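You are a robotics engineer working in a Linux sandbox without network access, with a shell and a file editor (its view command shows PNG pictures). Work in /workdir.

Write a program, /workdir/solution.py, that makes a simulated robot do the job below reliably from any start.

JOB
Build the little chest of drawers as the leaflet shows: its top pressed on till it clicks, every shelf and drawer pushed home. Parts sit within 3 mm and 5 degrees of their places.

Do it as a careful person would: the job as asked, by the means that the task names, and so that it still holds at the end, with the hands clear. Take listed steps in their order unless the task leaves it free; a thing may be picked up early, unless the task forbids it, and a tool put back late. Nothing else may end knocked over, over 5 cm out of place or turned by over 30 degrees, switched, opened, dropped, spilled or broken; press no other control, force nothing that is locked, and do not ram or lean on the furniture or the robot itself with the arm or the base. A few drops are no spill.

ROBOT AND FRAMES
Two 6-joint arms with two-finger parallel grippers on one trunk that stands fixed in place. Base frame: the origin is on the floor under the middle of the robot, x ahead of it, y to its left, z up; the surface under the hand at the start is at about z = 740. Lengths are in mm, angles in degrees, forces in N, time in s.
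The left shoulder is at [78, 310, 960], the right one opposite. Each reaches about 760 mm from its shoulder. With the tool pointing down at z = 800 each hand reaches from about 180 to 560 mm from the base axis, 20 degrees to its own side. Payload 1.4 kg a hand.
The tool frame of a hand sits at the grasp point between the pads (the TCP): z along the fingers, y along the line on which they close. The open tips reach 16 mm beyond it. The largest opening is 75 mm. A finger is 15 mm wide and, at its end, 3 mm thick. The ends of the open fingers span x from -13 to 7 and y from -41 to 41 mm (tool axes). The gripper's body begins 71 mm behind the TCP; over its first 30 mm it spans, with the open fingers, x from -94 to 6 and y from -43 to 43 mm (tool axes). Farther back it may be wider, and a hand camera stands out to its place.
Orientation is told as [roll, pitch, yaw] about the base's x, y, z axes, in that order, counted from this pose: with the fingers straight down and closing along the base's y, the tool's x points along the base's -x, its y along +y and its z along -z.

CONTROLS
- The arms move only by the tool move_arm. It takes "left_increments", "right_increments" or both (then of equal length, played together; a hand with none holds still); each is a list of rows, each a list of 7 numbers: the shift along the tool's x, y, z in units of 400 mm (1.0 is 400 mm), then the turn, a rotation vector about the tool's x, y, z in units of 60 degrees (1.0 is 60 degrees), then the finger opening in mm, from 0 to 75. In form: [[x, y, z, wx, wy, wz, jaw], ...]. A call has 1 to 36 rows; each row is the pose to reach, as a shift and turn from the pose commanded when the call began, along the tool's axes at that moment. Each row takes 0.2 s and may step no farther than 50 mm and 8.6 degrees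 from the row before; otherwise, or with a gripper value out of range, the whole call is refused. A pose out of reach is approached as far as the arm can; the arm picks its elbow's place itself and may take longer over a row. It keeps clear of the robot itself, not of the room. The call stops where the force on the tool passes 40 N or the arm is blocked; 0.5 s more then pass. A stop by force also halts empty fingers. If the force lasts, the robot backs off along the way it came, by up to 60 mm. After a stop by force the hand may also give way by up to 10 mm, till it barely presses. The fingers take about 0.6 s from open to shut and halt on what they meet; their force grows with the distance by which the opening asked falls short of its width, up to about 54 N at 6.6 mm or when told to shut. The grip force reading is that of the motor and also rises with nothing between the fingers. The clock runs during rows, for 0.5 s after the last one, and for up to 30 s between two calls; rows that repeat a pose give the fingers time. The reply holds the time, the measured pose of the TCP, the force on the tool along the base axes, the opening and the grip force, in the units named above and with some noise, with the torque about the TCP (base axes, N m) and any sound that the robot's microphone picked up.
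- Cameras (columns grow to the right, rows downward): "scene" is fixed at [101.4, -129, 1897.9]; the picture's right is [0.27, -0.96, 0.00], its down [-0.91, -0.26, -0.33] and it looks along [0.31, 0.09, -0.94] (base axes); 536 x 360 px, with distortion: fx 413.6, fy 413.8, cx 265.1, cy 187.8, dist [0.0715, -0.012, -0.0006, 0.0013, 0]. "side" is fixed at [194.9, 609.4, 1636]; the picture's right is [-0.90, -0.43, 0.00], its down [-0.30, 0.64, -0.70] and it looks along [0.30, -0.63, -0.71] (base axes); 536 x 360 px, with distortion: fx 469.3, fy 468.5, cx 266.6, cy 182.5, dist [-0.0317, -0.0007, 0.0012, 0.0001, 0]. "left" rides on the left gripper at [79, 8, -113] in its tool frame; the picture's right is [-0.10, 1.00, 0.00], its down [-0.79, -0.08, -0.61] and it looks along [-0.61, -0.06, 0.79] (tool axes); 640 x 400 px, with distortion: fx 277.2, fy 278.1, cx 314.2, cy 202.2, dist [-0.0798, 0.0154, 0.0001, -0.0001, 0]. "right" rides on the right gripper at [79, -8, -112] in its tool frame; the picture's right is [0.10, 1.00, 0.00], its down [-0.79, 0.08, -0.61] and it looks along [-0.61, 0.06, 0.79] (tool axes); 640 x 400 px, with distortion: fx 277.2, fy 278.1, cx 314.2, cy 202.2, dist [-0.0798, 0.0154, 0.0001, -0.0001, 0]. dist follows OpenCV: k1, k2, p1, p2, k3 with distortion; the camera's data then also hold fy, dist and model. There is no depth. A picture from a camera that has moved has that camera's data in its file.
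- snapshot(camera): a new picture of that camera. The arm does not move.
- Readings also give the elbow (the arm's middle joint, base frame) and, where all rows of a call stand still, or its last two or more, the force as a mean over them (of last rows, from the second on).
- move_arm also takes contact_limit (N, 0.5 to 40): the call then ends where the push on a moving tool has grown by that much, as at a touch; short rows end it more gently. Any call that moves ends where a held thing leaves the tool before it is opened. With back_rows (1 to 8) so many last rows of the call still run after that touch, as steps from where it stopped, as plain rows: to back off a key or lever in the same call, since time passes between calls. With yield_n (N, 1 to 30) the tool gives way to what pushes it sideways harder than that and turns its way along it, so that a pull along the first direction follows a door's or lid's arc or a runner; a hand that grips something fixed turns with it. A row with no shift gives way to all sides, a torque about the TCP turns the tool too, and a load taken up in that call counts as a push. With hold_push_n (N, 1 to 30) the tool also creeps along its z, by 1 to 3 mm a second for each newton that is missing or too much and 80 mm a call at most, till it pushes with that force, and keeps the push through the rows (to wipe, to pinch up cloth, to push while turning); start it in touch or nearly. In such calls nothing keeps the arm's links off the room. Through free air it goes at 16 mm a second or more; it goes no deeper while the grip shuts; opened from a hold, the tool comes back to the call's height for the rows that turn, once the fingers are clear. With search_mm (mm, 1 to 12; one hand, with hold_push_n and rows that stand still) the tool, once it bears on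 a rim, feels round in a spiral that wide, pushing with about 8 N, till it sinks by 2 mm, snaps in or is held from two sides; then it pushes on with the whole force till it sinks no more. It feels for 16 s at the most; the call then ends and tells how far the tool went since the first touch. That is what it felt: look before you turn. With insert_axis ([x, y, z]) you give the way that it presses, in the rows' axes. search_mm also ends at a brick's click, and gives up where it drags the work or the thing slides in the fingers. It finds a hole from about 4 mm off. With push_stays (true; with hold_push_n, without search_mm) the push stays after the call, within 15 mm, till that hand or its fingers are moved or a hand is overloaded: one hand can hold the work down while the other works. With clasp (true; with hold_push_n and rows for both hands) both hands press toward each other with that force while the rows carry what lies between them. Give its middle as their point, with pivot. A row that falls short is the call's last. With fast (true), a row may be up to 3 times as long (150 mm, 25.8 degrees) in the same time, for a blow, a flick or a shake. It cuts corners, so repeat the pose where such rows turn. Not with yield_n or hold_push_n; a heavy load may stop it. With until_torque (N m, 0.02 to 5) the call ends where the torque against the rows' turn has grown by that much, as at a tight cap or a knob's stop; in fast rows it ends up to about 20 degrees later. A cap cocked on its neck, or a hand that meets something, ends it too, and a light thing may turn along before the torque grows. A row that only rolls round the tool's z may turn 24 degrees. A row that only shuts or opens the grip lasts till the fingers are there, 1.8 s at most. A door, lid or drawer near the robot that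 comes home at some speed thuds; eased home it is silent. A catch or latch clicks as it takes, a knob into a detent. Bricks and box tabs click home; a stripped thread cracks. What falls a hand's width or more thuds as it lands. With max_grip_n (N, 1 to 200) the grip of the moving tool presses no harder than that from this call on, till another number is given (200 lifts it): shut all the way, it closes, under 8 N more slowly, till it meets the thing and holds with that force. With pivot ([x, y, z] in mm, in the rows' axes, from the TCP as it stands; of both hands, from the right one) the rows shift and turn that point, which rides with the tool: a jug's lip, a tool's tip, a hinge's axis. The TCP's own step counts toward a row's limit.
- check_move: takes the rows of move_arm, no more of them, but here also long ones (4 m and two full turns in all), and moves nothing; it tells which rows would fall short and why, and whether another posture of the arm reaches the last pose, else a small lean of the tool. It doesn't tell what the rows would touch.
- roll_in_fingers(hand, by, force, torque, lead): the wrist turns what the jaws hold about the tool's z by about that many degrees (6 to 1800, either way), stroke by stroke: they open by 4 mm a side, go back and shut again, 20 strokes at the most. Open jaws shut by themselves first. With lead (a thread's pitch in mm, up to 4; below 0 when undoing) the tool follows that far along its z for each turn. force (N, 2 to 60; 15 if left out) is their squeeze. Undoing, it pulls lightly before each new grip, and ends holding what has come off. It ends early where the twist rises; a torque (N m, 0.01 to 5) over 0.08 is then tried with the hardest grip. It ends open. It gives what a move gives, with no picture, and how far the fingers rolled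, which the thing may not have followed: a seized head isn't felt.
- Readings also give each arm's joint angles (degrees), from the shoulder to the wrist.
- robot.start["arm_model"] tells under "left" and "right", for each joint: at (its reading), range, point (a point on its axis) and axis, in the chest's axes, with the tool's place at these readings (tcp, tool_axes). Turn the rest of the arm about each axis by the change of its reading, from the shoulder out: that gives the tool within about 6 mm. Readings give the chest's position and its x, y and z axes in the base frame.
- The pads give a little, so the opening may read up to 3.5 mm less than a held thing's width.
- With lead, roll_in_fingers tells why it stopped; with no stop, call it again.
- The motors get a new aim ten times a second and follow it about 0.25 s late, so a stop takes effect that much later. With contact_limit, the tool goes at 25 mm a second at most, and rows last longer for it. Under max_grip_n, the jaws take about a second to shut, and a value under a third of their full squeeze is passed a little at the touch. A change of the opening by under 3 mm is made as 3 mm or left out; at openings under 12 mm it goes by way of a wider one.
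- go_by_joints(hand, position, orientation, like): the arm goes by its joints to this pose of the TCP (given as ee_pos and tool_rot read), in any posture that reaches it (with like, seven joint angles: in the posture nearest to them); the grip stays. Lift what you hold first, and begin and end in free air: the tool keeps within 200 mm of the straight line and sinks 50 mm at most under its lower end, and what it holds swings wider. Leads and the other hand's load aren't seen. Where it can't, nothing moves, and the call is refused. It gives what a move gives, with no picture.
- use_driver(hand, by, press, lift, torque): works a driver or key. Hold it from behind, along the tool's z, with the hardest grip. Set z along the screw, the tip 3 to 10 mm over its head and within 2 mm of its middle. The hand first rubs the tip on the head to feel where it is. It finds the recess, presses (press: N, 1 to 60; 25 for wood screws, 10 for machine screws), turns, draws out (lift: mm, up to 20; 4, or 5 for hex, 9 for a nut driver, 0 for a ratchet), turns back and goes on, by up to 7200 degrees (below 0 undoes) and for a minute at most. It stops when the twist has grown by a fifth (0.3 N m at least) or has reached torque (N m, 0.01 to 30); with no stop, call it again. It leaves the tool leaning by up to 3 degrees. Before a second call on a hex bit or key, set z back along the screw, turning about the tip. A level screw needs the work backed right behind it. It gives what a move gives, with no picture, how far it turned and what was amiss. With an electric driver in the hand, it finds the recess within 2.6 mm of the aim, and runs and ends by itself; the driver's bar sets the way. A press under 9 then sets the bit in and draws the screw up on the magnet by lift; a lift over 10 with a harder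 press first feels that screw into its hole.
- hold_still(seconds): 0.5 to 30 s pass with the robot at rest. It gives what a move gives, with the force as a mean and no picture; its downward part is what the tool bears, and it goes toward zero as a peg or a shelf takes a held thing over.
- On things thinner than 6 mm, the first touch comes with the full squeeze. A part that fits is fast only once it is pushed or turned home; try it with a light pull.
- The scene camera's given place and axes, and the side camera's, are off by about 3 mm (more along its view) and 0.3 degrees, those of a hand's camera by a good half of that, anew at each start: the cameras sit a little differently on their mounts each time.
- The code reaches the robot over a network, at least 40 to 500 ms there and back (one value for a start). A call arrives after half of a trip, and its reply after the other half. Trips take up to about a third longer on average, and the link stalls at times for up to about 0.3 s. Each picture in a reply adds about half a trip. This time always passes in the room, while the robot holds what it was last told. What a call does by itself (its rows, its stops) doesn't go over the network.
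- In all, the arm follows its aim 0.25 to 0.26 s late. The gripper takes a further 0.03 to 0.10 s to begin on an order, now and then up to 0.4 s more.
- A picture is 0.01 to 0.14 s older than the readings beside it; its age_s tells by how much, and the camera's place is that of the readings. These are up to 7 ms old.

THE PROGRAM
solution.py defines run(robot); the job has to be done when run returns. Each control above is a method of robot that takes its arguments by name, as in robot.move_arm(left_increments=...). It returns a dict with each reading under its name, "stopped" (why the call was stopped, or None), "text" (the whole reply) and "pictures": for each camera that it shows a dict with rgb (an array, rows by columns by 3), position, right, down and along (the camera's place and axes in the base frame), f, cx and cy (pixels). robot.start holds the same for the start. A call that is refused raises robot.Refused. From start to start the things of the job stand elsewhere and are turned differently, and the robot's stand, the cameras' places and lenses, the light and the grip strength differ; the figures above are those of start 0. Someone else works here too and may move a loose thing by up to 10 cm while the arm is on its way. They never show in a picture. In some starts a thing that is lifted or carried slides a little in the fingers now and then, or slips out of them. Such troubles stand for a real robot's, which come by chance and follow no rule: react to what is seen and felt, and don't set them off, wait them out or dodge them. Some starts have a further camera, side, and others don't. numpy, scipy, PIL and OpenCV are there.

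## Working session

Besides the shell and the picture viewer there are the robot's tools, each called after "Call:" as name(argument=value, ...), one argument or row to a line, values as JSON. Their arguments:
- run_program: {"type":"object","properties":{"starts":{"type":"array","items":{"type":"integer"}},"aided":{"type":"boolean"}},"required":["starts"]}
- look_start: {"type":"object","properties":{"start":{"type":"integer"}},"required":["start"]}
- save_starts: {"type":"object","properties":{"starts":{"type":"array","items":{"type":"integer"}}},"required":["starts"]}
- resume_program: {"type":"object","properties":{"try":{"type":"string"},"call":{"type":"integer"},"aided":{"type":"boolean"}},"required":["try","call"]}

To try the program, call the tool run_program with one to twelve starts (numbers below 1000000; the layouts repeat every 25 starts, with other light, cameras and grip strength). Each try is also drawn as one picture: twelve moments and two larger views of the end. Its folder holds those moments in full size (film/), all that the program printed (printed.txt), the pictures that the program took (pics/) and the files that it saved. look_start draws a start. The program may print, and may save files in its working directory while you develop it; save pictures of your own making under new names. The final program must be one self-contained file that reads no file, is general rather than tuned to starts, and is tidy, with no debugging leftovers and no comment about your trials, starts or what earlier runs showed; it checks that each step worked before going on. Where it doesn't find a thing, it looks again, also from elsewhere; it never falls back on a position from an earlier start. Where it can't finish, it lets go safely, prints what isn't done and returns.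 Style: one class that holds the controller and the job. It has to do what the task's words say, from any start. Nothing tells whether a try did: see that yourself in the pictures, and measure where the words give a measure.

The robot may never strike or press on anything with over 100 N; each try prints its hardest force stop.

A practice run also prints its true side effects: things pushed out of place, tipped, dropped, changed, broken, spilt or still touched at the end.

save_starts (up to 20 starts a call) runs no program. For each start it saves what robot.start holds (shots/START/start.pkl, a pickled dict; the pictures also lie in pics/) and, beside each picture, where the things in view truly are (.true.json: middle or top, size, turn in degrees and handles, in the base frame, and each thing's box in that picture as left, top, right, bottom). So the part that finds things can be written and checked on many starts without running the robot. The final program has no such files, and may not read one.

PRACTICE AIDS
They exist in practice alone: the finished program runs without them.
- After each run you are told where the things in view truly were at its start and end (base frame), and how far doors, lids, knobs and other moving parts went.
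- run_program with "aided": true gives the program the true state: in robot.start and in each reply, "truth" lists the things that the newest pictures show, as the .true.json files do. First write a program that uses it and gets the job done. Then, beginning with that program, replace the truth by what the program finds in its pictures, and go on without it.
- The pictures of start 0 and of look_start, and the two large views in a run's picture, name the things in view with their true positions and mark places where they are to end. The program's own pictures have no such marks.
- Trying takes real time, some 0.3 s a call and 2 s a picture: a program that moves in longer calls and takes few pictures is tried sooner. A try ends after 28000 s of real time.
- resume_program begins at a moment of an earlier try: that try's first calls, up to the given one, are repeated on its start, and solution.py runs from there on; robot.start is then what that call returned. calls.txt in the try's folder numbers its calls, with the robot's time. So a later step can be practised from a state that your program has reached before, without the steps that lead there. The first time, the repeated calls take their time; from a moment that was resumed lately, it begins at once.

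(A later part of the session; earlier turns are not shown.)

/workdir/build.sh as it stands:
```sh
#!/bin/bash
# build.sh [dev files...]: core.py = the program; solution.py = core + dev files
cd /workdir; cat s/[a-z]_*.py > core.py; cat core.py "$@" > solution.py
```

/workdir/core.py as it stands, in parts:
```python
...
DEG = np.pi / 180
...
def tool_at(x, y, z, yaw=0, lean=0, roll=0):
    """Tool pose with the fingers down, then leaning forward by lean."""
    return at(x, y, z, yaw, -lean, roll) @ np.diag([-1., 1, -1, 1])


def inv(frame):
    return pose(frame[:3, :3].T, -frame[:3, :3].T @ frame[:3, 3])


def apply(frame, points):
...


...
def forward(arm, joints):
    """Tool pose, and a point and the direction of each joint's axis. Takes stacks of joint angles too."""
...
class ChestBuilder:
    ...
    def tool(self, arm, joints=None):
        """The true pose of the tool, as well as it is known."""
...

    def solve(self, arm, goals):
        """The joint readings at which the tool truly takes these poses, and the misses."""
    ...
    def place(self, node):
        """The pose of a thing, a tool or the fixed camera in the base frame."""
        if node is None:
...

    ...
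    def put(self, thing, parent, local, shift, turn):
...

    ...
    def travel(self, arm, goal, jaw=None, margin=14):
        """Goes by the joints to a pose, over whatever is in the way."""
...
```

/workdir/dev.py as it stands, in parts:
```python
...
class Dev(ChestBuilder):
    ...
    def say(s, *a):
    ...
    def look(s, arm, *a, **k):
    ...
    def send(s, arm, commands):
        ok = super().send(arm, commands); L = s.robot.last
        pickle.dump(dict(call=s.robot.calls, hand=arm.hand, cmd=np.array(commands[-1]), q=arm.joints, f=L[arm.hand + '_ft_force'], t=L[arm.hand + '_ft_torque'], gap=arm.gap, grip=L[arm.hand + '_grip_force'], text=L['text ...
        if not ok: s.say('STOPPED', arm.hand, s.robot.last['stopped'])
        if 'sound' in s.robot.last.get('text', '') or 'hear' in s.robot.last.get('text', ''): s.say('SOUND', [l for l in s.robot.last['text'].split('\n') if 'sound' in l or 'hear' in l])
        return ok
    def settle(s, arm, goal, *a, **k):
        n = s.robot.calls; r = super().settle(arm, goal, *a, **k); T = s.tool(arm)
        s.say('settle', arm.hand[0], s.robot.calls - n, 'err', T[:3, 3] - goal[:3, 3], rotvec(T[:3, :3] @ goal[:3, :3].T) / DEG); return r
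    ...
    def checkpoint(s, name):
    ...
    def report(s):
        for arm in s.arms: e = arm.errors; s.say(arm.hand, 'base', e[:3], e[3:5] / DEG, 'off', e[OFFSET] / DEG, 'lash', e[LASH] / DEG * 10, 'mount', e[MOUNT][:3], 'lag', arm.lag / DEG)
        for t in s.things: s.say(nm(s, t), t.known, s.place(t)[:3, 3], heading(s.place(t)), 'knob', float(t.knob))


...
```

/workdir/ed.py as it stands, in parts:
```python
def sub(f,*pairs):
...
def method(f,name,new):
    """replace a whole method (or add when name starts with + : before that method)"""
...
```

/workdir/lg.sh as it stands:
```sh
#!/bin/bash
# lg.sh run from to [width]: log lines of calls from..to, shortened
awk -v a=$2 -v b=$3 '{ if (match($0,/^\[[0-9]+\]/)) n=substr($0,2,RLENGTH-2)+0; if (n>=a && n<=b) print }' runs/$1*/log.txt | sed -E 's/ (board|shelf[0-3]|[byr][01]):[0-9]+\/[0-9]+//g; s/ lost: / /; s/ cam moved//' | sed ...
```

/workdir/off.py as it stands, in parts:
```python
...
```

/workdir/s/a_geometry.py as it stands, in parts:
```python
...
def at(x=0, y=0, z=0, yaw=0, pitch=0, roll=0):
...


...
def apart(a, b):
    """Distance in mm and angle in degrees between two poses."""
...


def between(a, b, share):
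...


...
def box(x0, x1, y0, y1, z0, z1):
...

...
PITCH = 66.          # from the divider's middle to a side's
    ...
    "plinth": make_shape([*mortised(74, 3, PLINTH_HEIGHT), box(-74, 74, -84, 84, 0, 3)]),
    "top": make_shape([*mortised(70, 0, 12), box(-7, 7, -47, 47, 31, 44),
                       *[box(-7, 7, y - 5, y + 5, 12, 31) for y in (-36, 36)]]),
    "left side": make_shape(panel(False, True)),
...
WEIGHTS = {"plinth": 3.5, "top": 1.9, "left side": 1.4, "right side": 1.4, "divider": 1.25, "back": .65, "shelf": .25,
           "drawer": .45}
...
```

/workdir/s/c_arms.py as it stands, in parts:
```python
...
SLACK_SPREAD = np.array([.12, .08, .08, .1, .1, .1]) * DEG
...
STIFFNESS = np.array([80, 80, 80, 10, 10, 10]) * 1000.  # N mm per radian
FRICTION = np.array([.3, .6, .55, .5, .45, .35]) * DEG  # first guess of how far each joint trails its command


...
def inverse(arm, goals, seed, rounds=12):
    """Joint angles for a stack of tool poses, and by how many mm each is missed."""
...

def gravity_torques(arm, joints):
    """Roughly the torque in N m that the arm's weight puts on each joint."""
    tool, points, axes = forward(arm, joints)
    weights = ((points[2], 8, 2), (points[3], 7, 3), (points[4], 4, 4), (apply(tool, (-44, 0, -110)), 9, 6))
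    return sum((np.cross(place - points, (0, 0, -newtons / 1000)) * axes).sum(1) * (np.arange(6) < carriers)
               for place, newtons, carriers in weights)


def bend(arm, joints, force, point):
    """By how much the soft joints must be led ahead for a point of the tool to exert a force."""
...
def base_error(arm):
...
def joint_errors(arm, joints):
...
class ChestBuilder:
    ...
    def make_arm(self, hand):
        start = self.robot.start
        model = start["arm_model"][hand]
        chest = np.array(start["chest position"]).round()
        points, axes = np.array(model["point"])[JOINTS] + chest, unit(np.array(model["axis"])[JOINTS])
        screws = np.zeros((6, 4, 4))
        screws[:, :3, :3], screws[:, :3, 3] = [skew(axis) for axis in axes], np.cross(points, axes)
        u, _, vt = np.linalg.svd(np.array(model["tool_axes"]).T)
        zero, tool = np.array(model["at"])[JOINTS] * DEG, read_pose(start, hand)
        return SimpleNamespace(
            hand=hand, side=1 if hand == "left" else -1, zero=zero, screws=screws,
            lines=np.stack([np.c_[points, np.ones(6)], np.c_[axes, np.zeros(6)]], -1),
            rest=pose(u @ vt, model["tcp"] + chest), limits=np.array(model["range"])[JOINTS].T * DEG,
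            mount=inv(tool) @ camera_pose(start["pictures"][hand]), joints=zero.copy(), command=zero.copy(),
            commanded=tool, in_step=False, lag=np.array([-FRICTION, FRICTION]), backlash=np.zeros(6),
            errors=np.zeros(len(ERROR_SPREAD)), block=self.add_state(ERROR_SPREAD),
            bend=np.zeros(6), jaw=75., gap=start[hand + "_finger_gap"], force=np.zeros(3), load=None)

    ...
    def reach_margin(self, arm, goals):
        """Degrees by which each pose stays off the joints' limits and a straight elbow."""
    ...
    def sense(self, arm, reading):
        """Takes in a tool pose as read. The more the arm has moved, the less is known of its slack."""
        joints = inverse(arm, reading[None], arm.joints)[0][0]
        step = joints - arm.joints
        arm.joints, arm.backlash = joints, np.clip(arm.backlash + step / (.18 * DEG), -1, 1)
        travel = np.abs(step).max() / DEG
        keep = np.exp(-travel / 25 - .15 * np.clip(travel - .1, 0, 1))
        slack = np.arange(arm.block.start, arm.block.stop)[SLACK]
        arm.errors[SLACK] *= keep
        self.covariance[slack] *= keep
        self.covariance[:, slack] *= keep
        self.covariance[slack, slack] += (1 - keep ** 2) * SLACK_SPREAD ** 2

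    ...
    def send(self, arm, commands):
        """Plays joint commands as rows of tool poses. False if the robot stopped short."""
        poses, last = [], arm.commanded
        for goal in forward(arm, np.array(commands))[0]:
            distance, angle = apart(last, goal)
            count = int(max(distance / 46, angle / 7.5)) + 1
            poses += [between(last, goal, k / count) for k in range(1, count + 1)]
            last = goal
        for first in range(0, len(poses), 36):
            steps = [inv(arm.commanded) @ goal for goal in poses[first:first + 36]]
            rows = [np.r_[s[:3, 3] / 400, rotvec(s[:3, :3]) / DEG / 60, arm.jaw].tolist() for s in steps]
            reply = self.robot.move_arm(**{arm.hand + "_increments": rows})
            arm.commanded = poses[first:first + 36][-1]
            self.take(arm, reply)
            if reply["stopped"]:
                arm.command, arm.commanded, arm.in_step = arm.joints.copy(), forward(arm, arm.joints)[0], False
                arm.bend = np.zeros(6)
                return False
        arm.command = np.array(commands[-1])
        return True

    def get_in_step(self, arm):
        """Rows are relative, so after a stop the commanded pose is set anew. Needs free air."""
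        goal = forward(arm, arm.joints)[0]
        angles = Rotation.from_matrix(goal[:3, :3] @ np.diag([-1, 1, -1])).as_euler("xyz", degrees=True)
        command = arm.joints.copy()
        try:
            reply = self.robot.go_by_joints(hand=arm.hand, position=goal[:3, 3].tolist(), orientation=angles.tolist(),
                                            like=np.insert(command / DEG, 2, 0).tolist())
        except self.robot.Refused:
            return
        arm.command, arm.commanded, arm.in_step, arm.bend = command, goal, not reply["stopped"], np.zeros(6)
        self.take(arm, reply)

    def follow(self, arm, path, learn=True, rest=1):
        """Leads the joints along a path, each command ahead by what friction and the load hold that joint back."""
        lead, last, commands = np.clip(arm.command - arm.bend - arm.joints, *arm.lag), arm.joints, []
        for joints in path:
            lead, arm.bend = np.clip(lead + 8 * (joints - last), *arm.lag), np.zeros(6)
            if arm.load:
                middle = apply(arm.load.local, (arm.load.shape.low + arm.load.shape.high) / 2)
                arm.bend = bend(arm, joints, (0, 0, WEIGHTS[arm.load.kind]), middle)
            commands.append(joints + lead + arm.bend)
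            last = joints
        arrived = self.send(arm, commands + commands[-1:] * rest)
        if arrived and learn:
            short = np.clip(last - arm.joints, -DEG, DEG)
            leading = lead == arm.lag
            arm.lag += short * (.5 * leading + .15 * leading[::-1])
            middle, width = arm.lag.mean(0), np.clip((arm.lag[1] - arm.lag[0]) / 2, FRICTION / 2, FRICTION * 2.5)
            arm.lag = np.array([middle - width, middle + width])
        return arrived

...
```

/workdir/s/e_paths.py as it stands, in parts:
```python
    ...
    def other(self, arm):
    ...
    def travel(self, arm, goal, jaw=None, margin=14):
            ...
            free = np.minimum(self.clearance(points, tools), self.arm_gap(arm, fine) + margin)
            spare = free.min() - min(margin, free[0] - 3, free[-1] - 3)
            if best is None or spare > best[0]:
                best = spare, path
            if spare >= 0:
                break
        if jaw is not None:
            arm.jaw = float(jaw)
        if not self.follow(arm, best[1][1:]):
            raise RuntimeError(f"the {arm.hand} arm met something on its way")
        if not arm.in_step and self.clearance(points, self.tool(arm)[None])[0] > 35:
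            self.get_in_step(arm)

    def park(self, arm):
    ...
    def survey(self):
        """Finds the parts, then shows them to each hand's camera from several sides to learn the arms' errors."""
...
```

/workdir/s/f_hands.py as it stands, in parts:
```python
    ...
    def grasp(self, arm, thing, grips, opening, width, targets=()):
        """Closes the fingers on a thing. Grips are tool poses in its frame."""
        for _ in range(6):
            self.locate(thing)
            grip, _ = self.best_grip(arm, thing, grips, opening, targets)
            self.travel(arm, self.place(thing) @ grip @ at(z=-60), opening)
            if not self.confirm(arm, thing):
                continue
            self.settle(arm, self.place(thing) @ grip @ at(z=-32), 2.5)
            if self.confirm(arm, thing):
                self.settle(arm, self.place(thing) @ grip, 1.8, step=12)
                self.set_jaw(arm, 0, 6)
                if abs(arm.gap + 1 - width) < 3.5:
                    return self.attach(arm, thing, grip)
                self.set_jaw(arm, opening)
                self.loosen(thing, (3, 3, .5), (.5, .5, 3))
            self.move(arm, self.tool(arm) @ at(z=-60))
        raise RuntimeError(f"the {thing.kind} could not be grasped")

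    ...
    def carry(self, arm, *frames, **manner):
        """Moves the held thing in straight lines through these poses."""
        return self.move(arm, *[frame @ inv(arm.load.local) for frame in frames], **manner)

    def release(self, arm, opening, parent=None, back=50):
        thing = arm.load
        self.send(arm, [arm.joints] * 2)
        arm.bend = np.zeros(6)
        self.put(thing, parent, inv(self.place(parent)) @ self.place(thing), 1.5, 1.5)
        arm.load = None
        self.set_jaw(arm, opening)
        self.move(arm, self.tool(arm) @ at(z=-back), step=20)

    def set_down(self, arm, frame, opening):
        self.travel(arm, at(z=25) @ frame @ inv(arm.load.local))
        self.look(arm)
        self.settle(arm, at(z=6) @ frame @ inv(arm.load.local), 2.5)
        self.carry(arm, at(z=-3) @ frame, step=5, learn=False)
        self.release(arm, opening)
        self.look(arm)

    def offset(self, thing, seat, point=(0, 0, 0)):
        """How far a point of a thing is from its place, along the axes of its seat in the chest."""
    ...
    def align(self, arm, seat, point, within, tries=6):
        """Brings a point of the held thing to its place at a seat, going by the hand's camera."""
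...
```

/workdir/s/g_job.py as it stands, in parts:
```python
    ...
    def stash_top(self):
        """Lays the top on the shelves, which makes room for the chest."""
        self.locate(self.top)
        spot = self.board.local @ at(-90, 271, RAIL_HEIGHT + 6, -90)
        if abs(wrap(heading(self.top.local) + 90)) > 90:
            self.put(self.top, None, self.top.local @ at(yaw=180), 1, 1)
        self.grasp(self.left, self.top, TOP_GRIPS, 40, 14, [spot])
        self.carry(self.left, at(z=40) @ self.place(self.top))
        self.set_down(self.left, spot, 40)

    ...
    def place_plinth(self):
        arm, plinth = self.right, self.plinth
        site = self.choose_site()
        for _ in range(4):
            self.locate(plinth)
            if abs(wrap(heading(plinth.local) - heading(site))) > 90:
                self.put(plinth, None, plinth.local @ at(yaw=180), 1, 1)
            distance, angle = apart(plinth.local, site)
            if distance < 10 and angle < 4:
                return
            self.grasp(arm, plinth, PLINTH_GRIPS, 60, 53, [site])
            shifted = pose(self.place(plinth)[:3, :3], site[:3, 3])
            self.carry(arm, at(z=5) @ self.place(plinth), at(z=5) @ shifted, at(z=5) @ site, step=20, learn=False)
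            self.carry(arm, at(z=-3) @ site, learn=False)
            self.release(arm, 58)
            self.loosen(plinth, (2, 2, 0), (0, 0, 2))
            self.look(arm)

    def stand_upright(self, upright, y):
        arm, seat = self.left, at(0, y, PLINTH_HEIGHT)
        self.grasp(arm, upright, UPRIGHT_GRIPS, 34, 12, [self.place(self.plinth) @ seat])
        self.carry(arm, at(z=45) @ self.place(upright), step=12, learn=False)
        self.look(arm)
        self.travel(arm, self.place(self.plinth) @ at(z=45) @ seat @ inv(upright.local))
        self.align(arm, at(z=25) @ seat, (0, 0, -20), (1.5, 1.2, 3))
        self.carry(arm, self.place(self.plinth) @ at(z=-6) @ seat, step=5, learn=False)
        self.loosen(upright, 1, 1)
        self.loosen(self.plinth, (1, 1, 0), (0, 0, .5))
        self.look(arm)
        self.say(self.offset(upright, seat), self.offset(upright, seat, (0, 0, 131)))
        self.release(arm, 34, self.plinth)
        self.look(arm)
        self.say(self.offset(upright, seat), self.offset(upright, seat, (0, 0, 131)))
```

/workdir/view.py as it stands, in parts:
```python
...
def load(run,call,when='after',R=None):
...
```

```bash
cd /workdir && cat > x.py <<'E'
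RESUME='/workdir/runs/011_start1/ck_plinth_63.pkl'
def script(b):
    arm=b.left
    b.travel(arm, b.place(b.plinth)@tool_at(-120,0,140,0,40))
    q0=arm.joints.copy(); R=np.random.default_rng(1); w=np.array([.28,.9,-.8,.65,.5,.38])
    def trial(name,fn,n=9,spread=.8):
        E=[]; X=[]
        for i in range(n):
            b.send(arm,[q0+R.choice([-2,2],6)*DEG]) if spread==0 else 0
            c=q0+R.uniform(-spread,spread,6)*DEG; b.send(arm,[c+x*DEG for x in fn()]); E.append((c-arm.joints)/DEG)
            X.append(apply(inv(b.place(b.plinth)),apply(b.tool(arm),(-50,0,70)))-apply(inv(b.place(b.plinth)),apply(b.tool(arm,c),(-50,0,70))))
        E=np.array(E); b.say(name,'mean',np.round(E.mean(0),2).tolist(),'std',np.round(E.std(0),2).tolist(),np.mean(X,0),np.std(X,0))
    z=0*w
    for a0,a1,n,p in((2,.8,10,1),(3,1,10,1),(3,1,20,1),(4,1,12,1),(2,.6,12,2),(2,.6,24,2)):
        trial(str((a0,a1,n,p)),lambda:[w*a*(-1)**(k//p) for k,a in enumerate(np.linspace(a0,a1,n))]+[z])
    trial('same',lambda:[w*a*(-1)**k for k,a in enumerate(np.linspace(3,1,10))]+[z],spread=0)
    for A in (1,1.5,2,3):
        Q=[]
        for e in (0,1,0,1):
            b.send(arm,[q0+w*A*DEG*(-1)**k for k in range(6+e)]); Q.append(arm.joints/DEG)
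        b.say('swing',A,np.round((Q[1]+Q[3]-Q[0]-Q[2])/4,2).tolist())
E
./build.sh dev.py x.py
```

```text
(no output)
```

Call:
resume_program(
  try="011_start1",
  call=63,
  aided=true,
)

```text
start 1: the program ran to its end; ended at 431 s after 90 calls; force stops 0; side effects: none; picture: runs/013_start1/film.png
truly, at the start (base frame, mm): chest side middle [556.0, 278.0, 833.0], turned -90.0 degrees; chest divider middle [550.0, 234.0, 833.0], turned -90.0 degrees; chest side middle [556.0, 190.0, 833.0], turned -90.0 degrees; chest back panel middle [550.0, 317.0, 820.0], turned 0.0 degrees; chest shelf middle [375.0, 300.0, 761.0], turned -90.0 degrees; chest shelf middle [375.0, 214.0, 761.0], turned -90.0 degrees; chest shelf middle [375.0, 128.0, 761.0], turned -90.0 degrees; chest shelf middle [375.0, 42.0, 761.0], turned -90.0 degrees; blue screw drawer middle [304.0, -359.0, 768.0], turned 165.0 degrees; blue screw drawer middle [542.0, -260.0, 768.0], turned -90.0 degrees; yellow screw drawer middle [373.0, -141.0, 768.0], turned -104.0 degrees; yellow screw drawer middle [523.0, -501.0, 768.0], turned 157.0 degrees; red screw drawer middle [568.0, -357.0, 768.0], turned -75.0 degrees; red screw drawer middle [407.0, -281.0, 768.0], turned 175.0 degrees; chest top middle [545.0, 77.0, 771.0], turned 0.0 degrees; chest parts board middle [465.0, -100.0, 755.0], turned -90.0 degrees
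truly, at the end (base frame, mm): chest side middle [556.0, 278.0, 833.0], turned -90.0 degrees; chest divider middle [550.0, 234.0, 833.0], turned -90.0 degrees; chest side middle [556.0, 190.0, 833.0], turned -90.0 degrees; chest back panel middle [550.0, 317.0, 820.0], turned 0.0 degrees; chest shelf middle [375.0, 300.0, 761.0], turned -90.0 degrees; chest shelf middle [375.0, 214.0, 761.0], turned -90.0 degrees; chest shelf middle [375.0, 128.0, 761.0], turned -90.0 degrees; chest shelf middle [375.0, 42.0, 761.0], turned -90.0 degrees; blue screw drawer middle [304.0, -359.0, 768.0], turned 165.0 degrees; blue screw drawer middle [542.0, -260.0, 768.0], turned -90.0 degrees; yellow screw drawer middle [373.0, -141.0, 768.0], turned -104.0 degrees; yellow screw drawer middle [523.0, -501.0, 768.0], turned 157.0 degrees; red screw drawer middle [568.0, -357.0, 768.0], turned -75.0 degrees; red screw drawer middle [407.0, -281.0, 768.0], turned 175.0 degrees; chest top middle [377.0, 172.0, 786.0], turned 0.0 degrees; chest parts board middle [465.0, -100.0, 755.0], turned -90.0 degrees
```

```bash
cd /workdir && ./lg.sh 013 0 999 200
```

```text
[74] (2, 0.8, 10, 1) mean [-0.01, -0.11, -0.16, -0.07, -0.08, -0.02] std [0.06, 0.11, 0.15, 0.15, 0.05, 0.07] [-1.3, -0.2, -2.5] [0.5, 0.6, 0.5]
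[83] (3, 1, 10, 1) mean [0.01, -0.11, -0.33, 0.16, 0.04, -0.0] std [0.08, 0.13, 0.19, 0.11, 0.1, 0.11] [-1.3, -0.5, -3.0] [0.6, 0.5, 0.6]
[92] (3, 1, 20, 1) mean [-0.0, -0.13, -0.19, 0.01, 0.04, 0.04] std [0.05, 0.08, 0.16, 0.15, 0.12, 0.12] [-1.1, -0.5, -2.6] [0.6, 0.8, 0.8]
[101] (4, 1, 12, 1) mean [-0.06, -0.18, -0.21, 0.14, -0.11, 0.02] std [0.04, 0.14, 0.19, 0.16, 0.1, 0.11] [-0.8, -0.3, -2.9] [0.8, 0.7, 0.8]
[110] (2, 0.6, 12, 2) mean [0.01, -0.08, -0.25, 0.09, -0.07, 0.02] std [0.05, 0.13, 0.2, 0.17, 0.1, 0.06] [-1.2, 0.1, -2.4] [0.8, 0.4, 1.1]
[119] (2, 0.6, 24, 2) mean [0.0, -0.07, -0.06, -0.04, 0.03, 0.04] std [0.06, 0.09, 0.19, 0.21, 0.12, 0.05] [-0.6, -0.3, -1.3] [0.5, 0.5, 0.9]
[137] same mean [0.04, 0.01, -0.42, 0.19, -0.04, -0.01] std [0.04, 0.1, 0.23, 0.14, 0.07, 0.11] [-1.6, 0.1, -2.4] [0.7, 0.5, 0.8]
[141] swing 1 [0.15, 0.1, -0.43, 0.4, 0.17, 0.1]
[145] swing 1.50 [0.21, 0.37, -0.68, 0.53, 0.24, 0.19]
[149] swing 2 [0.2, 0.59, -0.71, 0.69, 0.41, 0.29]
[153] swing 3 [0.53, 1.76, -1.99, 1.47, 1.05, 0.84]
```

```bash
cd /workdir && cat > t1.py <<'E'
from view import *
b,v,s=load('011_start1',63); w=np.array([.28,.8,.75,.6,.5,.38])*DEG*.6
C=b.place(b.plinth)
for arm,T,p in((b.left,tool_at(-46,0,94,0,50),(-100,0,70)),(b.left,tool_at(-160,0,80,0,35),(-80,0,57)),(b.right,tool_at(61,-35,287,90,55),(-115,0,40)),(b.right,tool_at(0,0,217,90,45),(-20,0,25)),(b.right,tool_at(0,0,30,0,0),(0,0,0))):
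    q=b.solve(arm,[C@T])[0][0]; tool,pts,ax=forward(arm,q); J=(np.cross(ax,apply(tool,p)-pts)*w[:,None])@C[:3,:3]; print(q/DEG); print(J.T)
E
python t1.py; python - <<'E'
import pickle,collections,re
for r in('011_start1','011_start0'):
  f=open(f'/workdir/runs/{r}/moves.pkl','rb'); C=collections.Counter()
  try:
    while 1:
        d=pickle.load(f)
        for l in d['text'].split('\n'): C[re.sub(r'[-\d.]+','#',l)[:100]]+=1
  except EOFError: print(C)
E
```

```text
[35.16 40.67 93.04 -5.07 78.42 -9.86]
[[ 0.34 -0.57 -2.06 -0.89 -0.08  0.  ]
 [-1.98 -0.15 -0.54 -0.23  1.22  0.22]
 [-0.   -5.55 -3.86 -1.71 -0.18  0.  ]]
[ 32.34  28.05 109.1    7.01  79.72 -14.99]
[[ 0.35 -0.97 -2.65 -1.29 -0.2   0.  ]
 [-1.59 -0.3  -0.83 -0.41  1.13  0.14]
 [-0.   -4.48 -3.23 -1.26 -0.21  0.  ]]
[ 11.41  17.69  84.65  23.05  65.84 -17.8 ]
[[-1.68  0.68 -0.31 -0.27  1.04  0.28]
 [ 0.58  1.22 -0.58 -0.5  -0.06  0.  ]
 [-0.   -4.84 -3.91 -1.54 -0.31  0.01]]
[ 22.07  26.73  82.28  24.18  76.2  -13.17]
[[-1.61  0.06 -0.53 -0.38  0.98 -0.1 ]
 [ 0.4   0.14 -1.63 -1.17 -0.16 -0.  ]
 [-0.   -4.56 -3.34 -1.1  -0.14 -0.  ]]
[20.52 80.29 19.15 77.31 88.75 70.1 ]
[[-1.51 -0.49 -0.58 -0.51  0.82 -0.  ]
 [ 0.4  -1.39 -1.63 -1.42 -0.28  0.17]
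 [-0.   -4.28 -1.97  0.01 -0.23  0.01]]
Counter({'clock: #': 96, 'left_ee_pos: [#, #, #]': 96, 'left_tool_rot: [#, #, #]': 96, 'left_ft_force: [#, #, #]': 96, 'left_ft_torque: [#, #, #]': 96, 'left_finger_gap: #': 96, 'left_grip_force: #': 96, 'left_joint angles: [#, #, #, #, #, #, #]': 96, 'left_elbow: [#, #, #]': 96, 'right_ee_pos: [#, #, #]': 96, 'right_tool_rot: [#, #, #]': 96, 'right_ft_force: [#, #, #]': 96, 'right_ft_torque: [#, #, #]': 96, 'right_finger_gap: #': 96, 'right_grip_force: #': 96, 'right_joint angles: [#, #, #, #, #, #, #]': 96, 'right_elbow: [#, #, #]': 96, 'chest position: [#, #, #]': 96, 'chest axes: [[#, #, #], [#, #, #], [#, #, #]]': 96, "left joints allow a turn about the tool's z of: [#, #]": 76, 'left_mean force: [#, #, #]': 38, 'right_mean force: [#, #, #]': 38, "right joints allow a turn about the tool's z of: [#, #]": 20})
Counter({'clock: #': 99, 'left_ee_pos: [#, #, #]': 99, 'left_tool_rot: [#, #, #]': 99, 'left_ft_force: [#, #, #]': 99, 'left_ft_torque: [#, #, #]': 99, 'left_finger_gap: #': 99, 'left_grip_force: #': 99, 'left_joint angles: [#, #, #, #, #, #, #]': 99, 'left_elbow: [#, #, #]': 99, 'right_ee_pos: [#, #, #]': 99, 'right_tool_rot: [#, #, #]': 99, 'right_ft_force: [#, #, #]': 99, 'right_ft_torque: [#, #, #]': 99, 'right_finger_gap: #': 99, 'right_grip_force: #': 99, 'right_joint angles: [#, #, #, #, #, #, #]': 99, 'right_elbow: [#, #, #]': 99, 'chest position: [#, #, #]': 99, 'chest axes: [[#, #, #], [#, #, #], [#, #, #]]': 99, "left joints allow a turn about the tool's z of: [#, #]": 80, 'left_mean force: [#, #, #]': 38, 'right_mean force: [#, #, #]': 38, "right joints allow a turn about the tool's z of: [#, #]": 19})
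```

```bash
cd /workdir && python - <<'E'
from ed import *
sub('s/c_arms.py','''FRICTION = np.array([.3, .6, .55, .5, .45, .35]) * DEG  # first guess of how far each joint trails its command
''','''FRICTION = np.array([.28, .8, .75, .6, .5, .38]) * DEG  # how far each joint trails its command
TREMOR = FRICTION * (1, 1, -1, -1, 1, 1)  # a swing that frees all joints and hardly moves the tool
''','''    return sum((np.cross(place''','''    if arm.load:
        weights += ((apply(tool, load_middle(arm)), WEIGHTS[arm.load.kind], 6),)
    return sum((np.cross(place''','''def gravity_torques(''','''def load_middle(arm):
    return apply(arm.load.local, (arm.load.shape.low + arm.load.shape.high) / 2)


def gravity_torques(''','lag=np.array([-FRICTION, FRICTION]), ','lead=np.zeros(6), bias=np.zeros(6), ','bend=np.zeros(6), jaw','jaw',
'''                arm.bend = np.zeros(6)
''','',', arm.in_step, arm.bend = command, goal, not reply["stopped"], np.zeros(6)',', arm.in_step = command, goal, not reply["stopped"]',
'''        keep = np.exp(-travel / 25 - .15 * np.clip(travel - .1, 0, 1))
''','''        keep = np.exp(-travel / 25)
''','''+= (1 - keep ** 2) * SLACK_SPREAD ** 2''','''+= (1 - keep ** 2 + .08 * np.clip(travel - .1, 0, 1)) * SLACK_SPREAD ** 2''',
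'''            if reply["stopped"]:
                arm.command, arm.commanded, arm.in_step = arm.joints.copy(), forward(arm, arm.joints)[0], False
                return False
        arm.command = np.array(commands[-1])
        return True
''','''            if reply["stopped"]:
                arm.command, arm.commanded, arm.in_step = arm.joints.copy(), forward(arm, arm.joints)[0], False
            if arm.load and (arm.gap < 2 or "left the tool" in str(reply["stopped"])):
                self.lose(arm)
            if reply["stopped"]:
                raise RuntimeError(f"the {arm.hand} arm was stopped")
        arm.command = np.array(commands[-1])

    def lose(self, arm):
        thing, arm.load = arm.load, None
        self.put(thing, None, self.place(thing), 0, 0)
        thing.known = False
        raise RuntimeError(f"the {thing.kind} slipped out of the fingers")
''','Plays joint commands as rows of tool poses. False if the robot stopped short.','Plays joint commands as rows of tool poses.')
method('s/c_arms.py','follow','''
    def follow(self, arm, path, tremor=None, push=None):
        """Leads the joints along a path, ahead of what friction and the load hold back.

        A tremor (a size for each row) keeps the joints from sticking. A push (a force for each row)
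        is exerted at the TCP.
        """
        last, commands = arm.joints, []
        for row, joints in enumerate(path):
            if tremor is None:
                arm.lead = np.clip(arm.lead + 8 * (joints - last), -FRICTION, FRICTION)
            else:
                arm.lead = TREMOR * tremor[row] * (-1) ** (len(path) - row)
            commands.append(joints + arm.bias + arm.lead)
            if arm.load:
                commands[-1] += bend(arm, joints, (0, 0, WEIGHTS[arm.load.kind]), load_middle(arm))
            if push is not None:
                commands[-1] += bend(arm, joints, push[row], (0, 0, 0))
            last = joints
        self.send(arm, commands)

    def joint_path(self, arm, tools):
        joints, miss = inverse(arm, inv(base_error(arm)) @ np.array(tools), arm.joints, 25)
        if miss[-1] > 8:
            raise RuntimeError(f"a pose is out of the {arm.hand} arm's reach")
        return [q - joint_errors(arm, q) for q in joints]
''')
method('s/c_arms.py','move','''
    def move(self, arm, *goals, step=35):
        """Moves the tool in straight lines through true poses, easing in and out."""
        corners = [self.tool(arm), *goals]
        lengths = [max(distance / step, angle / 6) + 1e-6 for distance, angle in map(apart, corners, corners[1:])]
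        tools = []
        for start, end, length in zip(corners, goals, lengths):
            count = int(1.25 * length) + 1
            shares = np.arange(1, count + 1) / count
            tools += [between(start, end, s - np.sin(2 * np.pi * s) / (8 * np.pi)) for s in shares]
        self.follow(arm, self.joint_path(arm, tools + tools[-1:]))
''')
method('s/c_arms.py','settle','''
    def settle(self, arm, goal, within=1.5, point=(0, 0, 0), tries=3):
        """In free air, goes to a pose with a fading tremor till a point of the tool is within so many mm of its aim."""
        for _ in range(tries):
            start = self.tool(arm)
            count = int(max(apart(start, goal)) / 8) + 1
            path = self.joint_path(arm, [between(start, goal, min(k / count, 1)) for k in range(1, count + 11)])
            self.follow(arm, path, np.r_[np.full(count, 1.5), np.linspace(2.1, .7, 9), 0])
            arm.bias += .6 * np.clip(path[-1] - arm.joints, -DEG, DEG)
            tool = self.tool(arm)
            if np.hypot(np.linalg.norm(apply(tool, point) - apply(goal, point)), apart(tool, goal)[1]) < within:
                break
''')
sub('s/e_paths.py','''        if not self.follow(arm, best[1][1:]):
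            raise RuntimeError(f"the {arm.hand} arm met something on its way")
''','''        self.follow(arm, best[1][1:])
''')
sub('s/f_hands.py','''        self.send(arm, [arm.joints] * 2)
        arm.bend = np.zeros(6)
        self.put(thing, parent, inv(self.place(parent)) @ self.place(thing), 1.5, 1.5)
        arm.load = None
''','''        arm.load, arm.lead = None, np.zeros(6)
        self.follow(arm, [arm.joints] * 2, (0, 0))
        self.put(thing, parent, inv(self.place(parent)) @ self.place(thing), 1.5, 1.5)
''',''', step=5, learn=False)''',''', step=5)''','''grip, 1.8, step=12)''','''grip, 1.8, tries=2)''','at(z=-32), 2.5)','at(z=-32), 2.5, tries=1)',
'''        return self.move(arm, *[frame @ inv(arm.load.local) for frame in frames], **manner)
''','''        self.move(arm, *[frame @ inv(arm.load.local) for frame in frames], **manner)

    def feed(self, arm, seat, *stops, tremor=1.6):
        """Leads the held thing with a tremor through stops: a pose relative to its seat and the rows to get there."""
        seat = self.place(self.plinth) @ seat
        last, frames = stops[0][0], []
        for stop, rows in stops:
            frames += [seat @ between(last, stop, k / rows) for k in range(1, rows + 1)]
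            last = stop
        path = self.joint_path(arm, np.array(frames + frames[-1:] * 3) @ inv(arm.load.local))
        self.follow(arm, path, np.r_[np.full(len(frames), tremor), 1.1, .6, 0])
''')
sub('s/g_job.py',', step=20, learn=False)',', step=20)','site, learn=False)','site)','step=12, learn=False','step=12','TOP_GRIPS, 40, 14','TOP_GRIPS, 40, 16',
'''        self.align(arm, at(z=25) @ seat, (0, 0, -20), (1.5, 1.2, 3))
        self.carry(arm, self.place(self.plinth) @ at(z=-6) @ seat, step=5, learn=False)
''','''        self.align(arm, seat @ at(-.7, 0, 26), (0, 0, -20), (1.5, 1.2, 3))
        self.feed(arm, seat, (at(-.7, 0, 26), 1), (at(-.7, 0, 15), 6), (at(z=-4), 6))
''','''        self.say(self.offset(upright, seat), self.offset(upright, seat, (0, 0, 131)))
        self.release(arm, 34, self.plinth)
        self.look(arm)
        self.say(self.offset(upright, seat), self.offset(upright, seat, (0, 0, 131)))
''','''        self.offset(upright, seat)
        self.release(arm, 34, self.plinth)
        self.put(upright, self.plinth, seat, .4, .3)
        self.look(arm)
        self.offset(upright, seat)
''')
sub('s/a_geometry.py','box(-7, 7, -47, 47, 31, 44)','box(-8, 8, -47, 47, 31, 44)','box(-7, 7, y - 5','box(-8, 8, y - 5')
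sub('dev.py','''        ok = super().send(arm, commands); L = s.robot.last
''','''        try: super().send(arm, commands)
        finally: s.sent(arm, commands)
    def sent(s, arm, commands):
        L = s.robot.last
''','''        if not ok: s.say('STOPPED', arm.hand, s.robot.last['stopped'])
        if 'sound' in s.robot.last.get('text', '') or 'hear' in s.robot.last.get('text', ''): s.say('SOUND', [l for l in s.robot.last['text'].split('\\n') if 'sound' in l or 'hear' in l])
        return ok
''','''        if L['stopped']: s.say('STOPPED', arm.hand, L['stopped'])
        odd = [l for l in L['text'].split('\\n') if not l.startswith(('clock', 'left_', 'right_', 'chest ', 'left joints', 'right joints'))]
        if odd: s.say('TEXT', odd)
''',"'lag', arm.lag / DEG","'bias', arm.bias / DEG")
E
cat > x.py <<'E'
def script(b):
    b.survey(); b.checkpoint('survey')
    b.stash_top(); b.checkpoint('stash')
    b.place_plinth(); b.checkpoint('plinth')
    b.park(b.right)
    for u,y in zip(b.uprights,(-PITCH,0,PITCH)):
        b.stand_upright(u,y); b.checkpoint('up')
    for arm,spots in ((b.right,[(40,-120,270,70,30),(100,-90,260,100,35),(60,-60,250,90,15)]),(b.left,[(-40,0,230,0,10),(20,20,230,0,20)])):
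        b.park(b.other(arm))
        for p in spots:
            g=b.place(b.plinth)@tool_at(*p)
            if b.reach_margin(arm,[g])[0]>0: b.travel(arm,g,75); b.look(arm)
E
./build.sh dev.py x.py; python -c "import solution"
```

```text
(no output)
```

Call:
run_program(
  starts=[0,2,4],
  aided=true,
)

```text
start 0: the program ran to its end; ended at 298 s after 143 calls; force stops 0; side effects: none; picture: runs/014_start0/film.png
truly, at the start (base frame, mm): chest side middle [556.0, 228.0, 833.0], turned -90.0 degrees; chest divider middle [550.0, 184.0, 833.0], turned -90.0 degrees; chest side middle [556.0, 140.0, 833.0], turned -90.0 degrees; chest back panel middle [550.0, 267.0, 820.0], turned 0.0 degrees; chest shelf middle [375.0, 250.0, 761.0], turned -90.0 degrees; chest shelf middle [375.0, 164.0, 761.0], turned -90.0 degrees; chest shelf middle [375.0, 78.0, 761.0], turned -90.0 degrees; chest shelf middle [375.0, -8.0, 761.0], turned -90.0 degrees; blue screw drawer middle [439.0, -551.0, 768.0], turned 160.0 degrees; blue screw drawer middle [542.0, -310.0, 768.0], turned -90.0 degrees; yellow screw drawer middle [381.0, -281.0, 768.0], turned -16.0 degrees; yellow screw drawer middle [552.0, -557.0, 768.0], turned -156.0 degrees; red screw drawer middle [543.0, -395.0, 768.0], turned -90.0 degrees; red screw drawer middle [383.0, -395.0, 768.0], turned -90.0 degrees; chest top middle [545.0, 27.0, 771.0], turned 0.0 degrees; hinge box middle [360.0, -785.0, 748.0], turned -6.0 degrees
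truly, at the end (base frame, mm): chest side middle [608.0, -42.0, 855.0], turned -135.0 degrees; chest divider middle [543.0, -80.0, 835.0], turned -135.0 degrees; chest side middle [501.0, -131.0, 835.0], turned -135.0 degrees; chest back panel middle [550.0, 267.0, 820.0], turned 0.0 degrees; chest shelf middle [375.0, 250.0, 761.0], turned -90.0 degrees; chest shelf middle [375.0, 164.0, 761.0], turned -90.0 degrees; chest shelf middle [375.0, 78.0, 761.0], turned -90.0 degrees; chest shelf middle [375.0, -8.0, 761.0], turned -90.0 degrees; blue screw drawer middle [439.0, -551.0, 768.0], turned 160.0 degrees; blue screw drawer middle [543.0, -310.0, 768.0], turned -90.0 degrees; yellow screw drawer middle [381.0, -281.0, 768.0], turned -16.0 degrees; yellow screw drawer middle [552.0, -557.0, 768.0], turned -156.0 degrees; red screw drawer middle [543.0, -395.0, 768.0], turned -90.0 degrees; red screw drawer middle [383.0, -395.0, 768.0], turned -90.0 degrees; chest top middle [373.0, 120.0, 786.0], turned 0.0 degrees

start 2: the program ran to its end; ended at 350 s after 143 calls; force stops 0; side effects: none; picture: runs/014_start2/film.png
truly, at the start (base frame, mm): chest side middle [556.0, 178.0, 833.0], turned -90.0 degrees; chest divider middle [550.0, 134.0, 833.0], turned -90.0 degrees; chest side middle [556.0, 90.0, 833.0], turned -90.0 degrees; chest back panel middle [550.0, 217.0, 820.0], turned 0.0 degrees; chest shelf middle [375.0, 200.0, 761.0], turned -90.0 degrees; chest shelf middle [375.0, 114.0, 761.0], turned -90.0 degrees; chest shelf middle [375.0, 28.0, 761.0], turned -90.0 degrees; chest shelf middle [375.0, -58.0, 761.0], turned -90.0 degrees; blue screw drawer middle [316.0, -536.0, 768.0], turned 164.0 degrees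; blue screw drawer middle [542.0, -360.0, 768.0], turned -90.0 degrees; yellow screw drawer middle [382.0, -360.0, 768.0], turned -90.0 degrees; yellow screw drawer middle [545.0, -560.0, 768.0], turned 149.0 degrees; red screw drawer middle [543.0, -445.0, 768.0], turned -90.0 degrees; red screw drawer middle [340.0, -206.0, 768.0], turned 12.0 degrees; chest top middle [545.0, -23.0, 771.0], turned 0.0 degrees; chest parts board middle [465.0, -200.0, 755.0], turned -90.0 degrees
truly, at the end (base frame, mm): chest side middle [593.0, -68.0, 835.0], turned -135.0 degrees; chest divider middle [542.0, -111.0, 835.0], turned -134.0 degrees; chest side middle [500.0, -162.0, 835.0], turned -135.0 degrees; chest back panel middle [550.0, 218.0, 820.0], turned 0.0 degrees; chest shelf middle [375.0, 200.0, 761.0], turned -90.0 degrees; chest shelf middle [375.0, 114.0, 761.0], turned -90.0 degrees; chest shelf middle [375.0, 28.0, 761.0], turned -90.0 degrees; chest shelf middle [375.0, -58.0, 761.0], turned -90.0 degrees; blue screw drawer middle [316.0, -536.0, 768.0], turned 164.0 degrees; blue screw drawer middle [542.0, -360.0, 768.0], turned -90.0 degrees; yellow screw drawer middle [382.0, -360.0, 768.0], turned -90.0 degrees; yellow screw drawer middle [545.0, -560.0, 768.0], turned 150.0 degrees; red screw drawer middle [542.0, -445.0, 768.0], turned -90.0 degrees; red screw drawer middle [340.0, -206.0, 768.0], turned 12.0 degrees; chest top middle [375.0, 70.0, 786.0], turned 0.0 degrees

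start 4: the program ran to its end; ended at 350 s after 151 calls; force stops 0; side effects: none; picture: runs/014_start4/film.png
truly, at the start (base frame, mm): chest side middle [556.0, 178.0, 833.0], turned -90.0 degrees; chest divider middle [550.0, 134.0, 833.0], turned -90.0 degrees; chest side middle [556.0, 90.0, 833.0], turned -90.0 degrees; chest back panel middle [550.0, 217.0, 820.0], turned 0.0 degrees; chest shelf middle [375.0, 200.0, 761.0], turned -90.0 degrees; chest shelf middle [375.0, 114.0, 761.0], turned -90.0 degrees; chest shelf middle [375.0, 28.0, 761.0], turned -90.0 degrees; chest shelf middle [375.0, -58.0, 761.0], turned -90.0 degrees; blue screw drawer middle [374.0, -317.0, 768.0], turned 43.0 degrees; blue screw drawer middle [542.0, -360.0, 768.0], turned -90.0 degrees; yellow screw drawer middle [336.0, -173.0, 768.0], turned 73.0 degrees; yellow screw drawer middle [582.0, -555.0, 768.0], turned -179.0 degrees; red screw drawer middle [543.0, -445.0, 768.0], turned -90.0 degrees; red screw drawer middle [383.0, -445.0, 768.0], turned -90.0 degrees; chest top middle [545.0, -23.0, 771.0], turned 0.0 degrees; chest parts board middle [465.0, -200.0, 755.0], turned -90.0 degrees
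truly, at the end (base frame, mm): chest side middle [589.0, -66.0, 835.0], turned -135.0 degrees; chest divider middle [539.0, -109.0, 835.0], turned -135.0 degrees; chest side middle [497.0, -160.0, 835.0], turned -135.0 degrees; chest back panel middle [550.0, 217.0, 820.0], turned 0.0 degrees; chest shelf middle [375.0, 200.0, 761.0], turned -90.0 degrees; chest shelf middle [375.0, 114.0, 761.0], turned -90.0 degrees; chest shelf middle [375.0, 28.0, 761.0], turned -90.0 degrees; chest shelf middle [375.0, -58.0, 761.0], turned -90.0 degrees; blue screw drawer middle [374.0, -316.0, 768.0], turned 43.0 degrees; blue screw drawer middle [543.0, -360.0, 768.0], turned -90.0 degrees; yellow screw drawer middle [336.0, -173.0, 768.0], turned 73.0 degrees; yellow screw drawer middle [582.0, -554.0, 768.0], turned -179.0 degrees; red screw drawer middle [543.0, -445.0, 768.0], turned -90.0 degrees; red screw drawer middle [383.0, -445.0, 768.0], turned -90.0 degrees; chest top middle [372.0, 73.0, 786.0], turned 0.0 degrees
```

```bash
cd /workdir && ./lg.sh 014_start0 106 160; grep -h settle runs/014_start2/log.txt | cut -c1-70 | head -22; grep -h offset runs/014_start[24]/log.txt | cut -c1-70; python view.py 014_start0 3 0.8 $(grep "look" runs/014_start0/log.txt | tail -9 | sed -E 's/^\[([0-9]+)\].*/\1/')
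```

```text
[107] settle l 3 err [0.8, -0.8, 1.4] [-0.2, -0.2, 0.0]
[108] look l  1.2 0.12 plint:76/79 right:164/60 divid:67/66 0.1s
[108]   offset divid (0, 0, -20) [0.8, 0.1, 1.3]
[110] look l  1.0 0.11 plint:84/79 right:151/56 divid:64/69 0.1s
[110]   offset divid (0, 0, 0) [2.8, -1.3, 15.6]
[112] jaw l 34 33.70 0.00
[114] look l  1.6 0.10 plint:71/80 right:107/59 divid:69/59 0.1s
[114]   offset divid (0, 0, 0) [0.0, -0.1, 0.1]
[114] CHECKPOINT up real 122 wait 98 cpu 19
[114] grip l left [-46.0, 0.0, 70.0] [0.8, 0.0, -0.6] 11.13
[116] look l  1.0 0.12 plint:51/72 top:50/77 divid:49/42 left:60/68 back:41/76 0.1s
[117] settle l 1 err [0.3, -1.7, 2.3] [-0.1, -0.1, -0.1]
[118] look l  1.6 0.22 plint:38/76 top:34/97 left:87/69 back:44/78 0.1s
[120] settle l 2 err [2.5, -0.4, 1.9] [0.0, -0.4, 0.1]
[121] jaw l 0 11.60 54.00
[123] look l  1.0 0.08 plint:42/68 left:68/79 back:62/88 0.1s
[125] look l  1.2 0.07 plint:32/74 right:153/60 divid:162/59 left:50/63 0.2s
[125]   offset left (0, 0, -20) [0.6, 3.3, 20.2]
[128] settle l 3 err [-2.3, -0.3, -1.5] [0.1, 0.3, -0.2]
[129] look l  1.8 0.15 plint:52/81 right:155/59 divid:147/54 left:49/65 0.1s
[129]   offset left (0, 0, -20) [-3.3, -3.1, -3.1]
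[130] settle l 1 err [-0.5, -1.0, -0.4] [0.0, 0.0, -0.1]
[131] look l  1.4 0.14 plint:42/74 right:161/61 divid:152/54 left:49/64 0.1s
[131]   offset left (0, 0, -20) [-0.5, -0.6, -1.2]
[133] look l  1.1 0.16 plint:39/82 right:160/64 divid:159/60 left:65/75 0.1s
[133]   offset left (0, 0, 0) [15.2, 4.8, 21.6]
[135] jaw l 34 33.70 0.00
[137] look l  1.5 0.13 plint:40/72 right:139/58 divid:121/60 left:81/37 0.1s
[137]   offset left (0, 0, 0) [-0.0, 0.2, 0.1]
[137] CHECKPOINT up real 142 wait 117 cpu 20
[140] look r  0.6 0.17 top:91/80 right:71/57 divid:68/57 left:46/10 back:38/71 0.5s
[142] look r  0.9 0.18 plint:13/81 top:119/78 right:74/54 divid:96/50 left:88/9 back:16/82 0.6s
[38] settle l 1 err [-2.0, -1.7, 1.7] [0.1, -0.2, -0.1]
[41] settle l 2 err [-0.3, 1.1, -1.2] [0.2, 0.2, 0.1]
[46] settle l 1 err [1.2, -1.6, 0.3] [-0.1, -0.1, 0.0]
[54] settle r 1 err [0.1, 0.5, 0.6] [-0.1, -0.1, -0.0]
[56] settle r 1 err [0.1, 1.7, -0.6] [-0.0, -0.0, 0.1]
[67] settle l 1 err [-0.3, 0.6, -0.6] [0.1, 0.3, 0.2]
[69] settle l 1 err [0.6, -0.5, 0.4] [-0.0, -0.2, -0.1]
[77] settle l 3 err [0.0, -0.3, -1.3] [-0.1, 0.0, 0.0]
[79] settle l 1 err [0.2, -0.6, 0.3] [0.0, 0.0, -0.0]
[89] settle l 1 err [-0.1, -0.3, 2.1] [0.1, -0.2, 0.0]
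[91] settle l 1 err [0.2, 0.8, -0.5] [-0.1, 0.1, -0.0]
[99] settle l 3 err [-1.6, 0.6, -2.8] [0.2, 0.3, -0.1]
[103] settle l 3 err [-0.7, -0.6, -0.5] [0.0, 0.1, -0.1]
[113] settle l 1 err [1.1, -0.8, 3.4] [-0.3, -0.3, 0.1]
[116] settle l 2 err [-0.4, 1.1, -2.1] [0.1, 0.2, -0.0]
[124] settle l 3 err [-0.6, -0.9, -0.8] [0.0, -0.0, -0.2]
[128] settle l 3 err [-0.8, -0.3, -1.8] [0.1, 0.0, -0.0]
[130] settle l 1 err [0.9, 0.6, 0.2] [-0.1, -0.1, 0.0]
[74]   offset right (0, 0, -20) [0.4, 1.3, 24.6]
[78]   offset right (0, 0, -20) [-0.7, -1.2, -2.0]
[80]   offset right (0, 0, -20) [-0.8, -1.0, -0.5]
[82]   offset right (0, 0, 0) [1.0, -0.4, 5.3]
[86]   offset right (0, 0, 0) [-0.1, -0.2, 0.2]
[96]   offset divid (0, 0, -20) [2.9, 1.5, 21.3]
[100]   offset divid (0, 0, -20) [-3.4, -1.7, -5.0]
[104]   offset divid (0, 0, -20) [-0.9, -0.9, -0.5]
[106]   offset divid (0, 0, 0) [3.0, -1.2, 8.1]
[110]   offset divid (0, 0, 0) [-0.0, -0.1, -0.1]
[121]   offset left (0, 0, -20) [2.7, 3.4, 23.3]
[125]   offset left (0, 0, -20) [-0.9, -1.7, -2.3]
[129]   offset left (0, 0, -20) [-1.6, 0.1, -2.8]
[131]   offset left (0, 0, -20) [-0.5, -0.1, 0.2]
[133]   offset left (0, 0, 0) [3.6, -1.1, 6.0]
[137]   offset left (0, 0, 0) [-0.0, 0.2, 0.2]
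[75]   offset right (0, 0, -20) [1.7, -1.9, 21.6]
[78]   offset right (0, 0, -20) [-0.5, -2.1, -0.4]
[82]   offset right (0, 0, -20) [-1.0, 2.5, -1.0]
[84]   offset right (0, 0, -20) [-0.6, 0.6, 0.5]
[86]   offset right (0, 0, 0) [2.4, -0.4, 4.4]
[90]   offset right (0, 0, 0) [-0.0, -0.1, 0.1]
[101]   offset divid (0, 0, -20) [0.2, -1.4, 25.0]
[105]   offset divid (0, 0, -20) [-1.3, 0.2, -2.7]
[109]   offset divid (0, 0, -20) [-1.7, -1.0, -2.2]
[111]   offset divid (0, 0, -20) [-0.9, 0.2, 0.4]
[113]   offset divid (0, 0, 0) [1.8, -1.8, 5.2]
[117]   offset divid (0, 0, 0) [0.1, -0.2, 0.3]
[128]   offset left (0, 0, -20) [2.0, 1.3, 23.4]
[132]   offset left (0, 0, -20) [-1.2, -1.9, -2.7]
[136]   offset left (0, 0, -20) [-3.1, -0.3, -2.6]
[139]   offset left (0, 0, -20) [-0.7, 0.5, -0.1]
[141]   offset left (0, 0, 0) [4.7, -1.0, 7.8]
[145]   offset left (0, 0, 0) [0.2, -0.3, -0.0]
```

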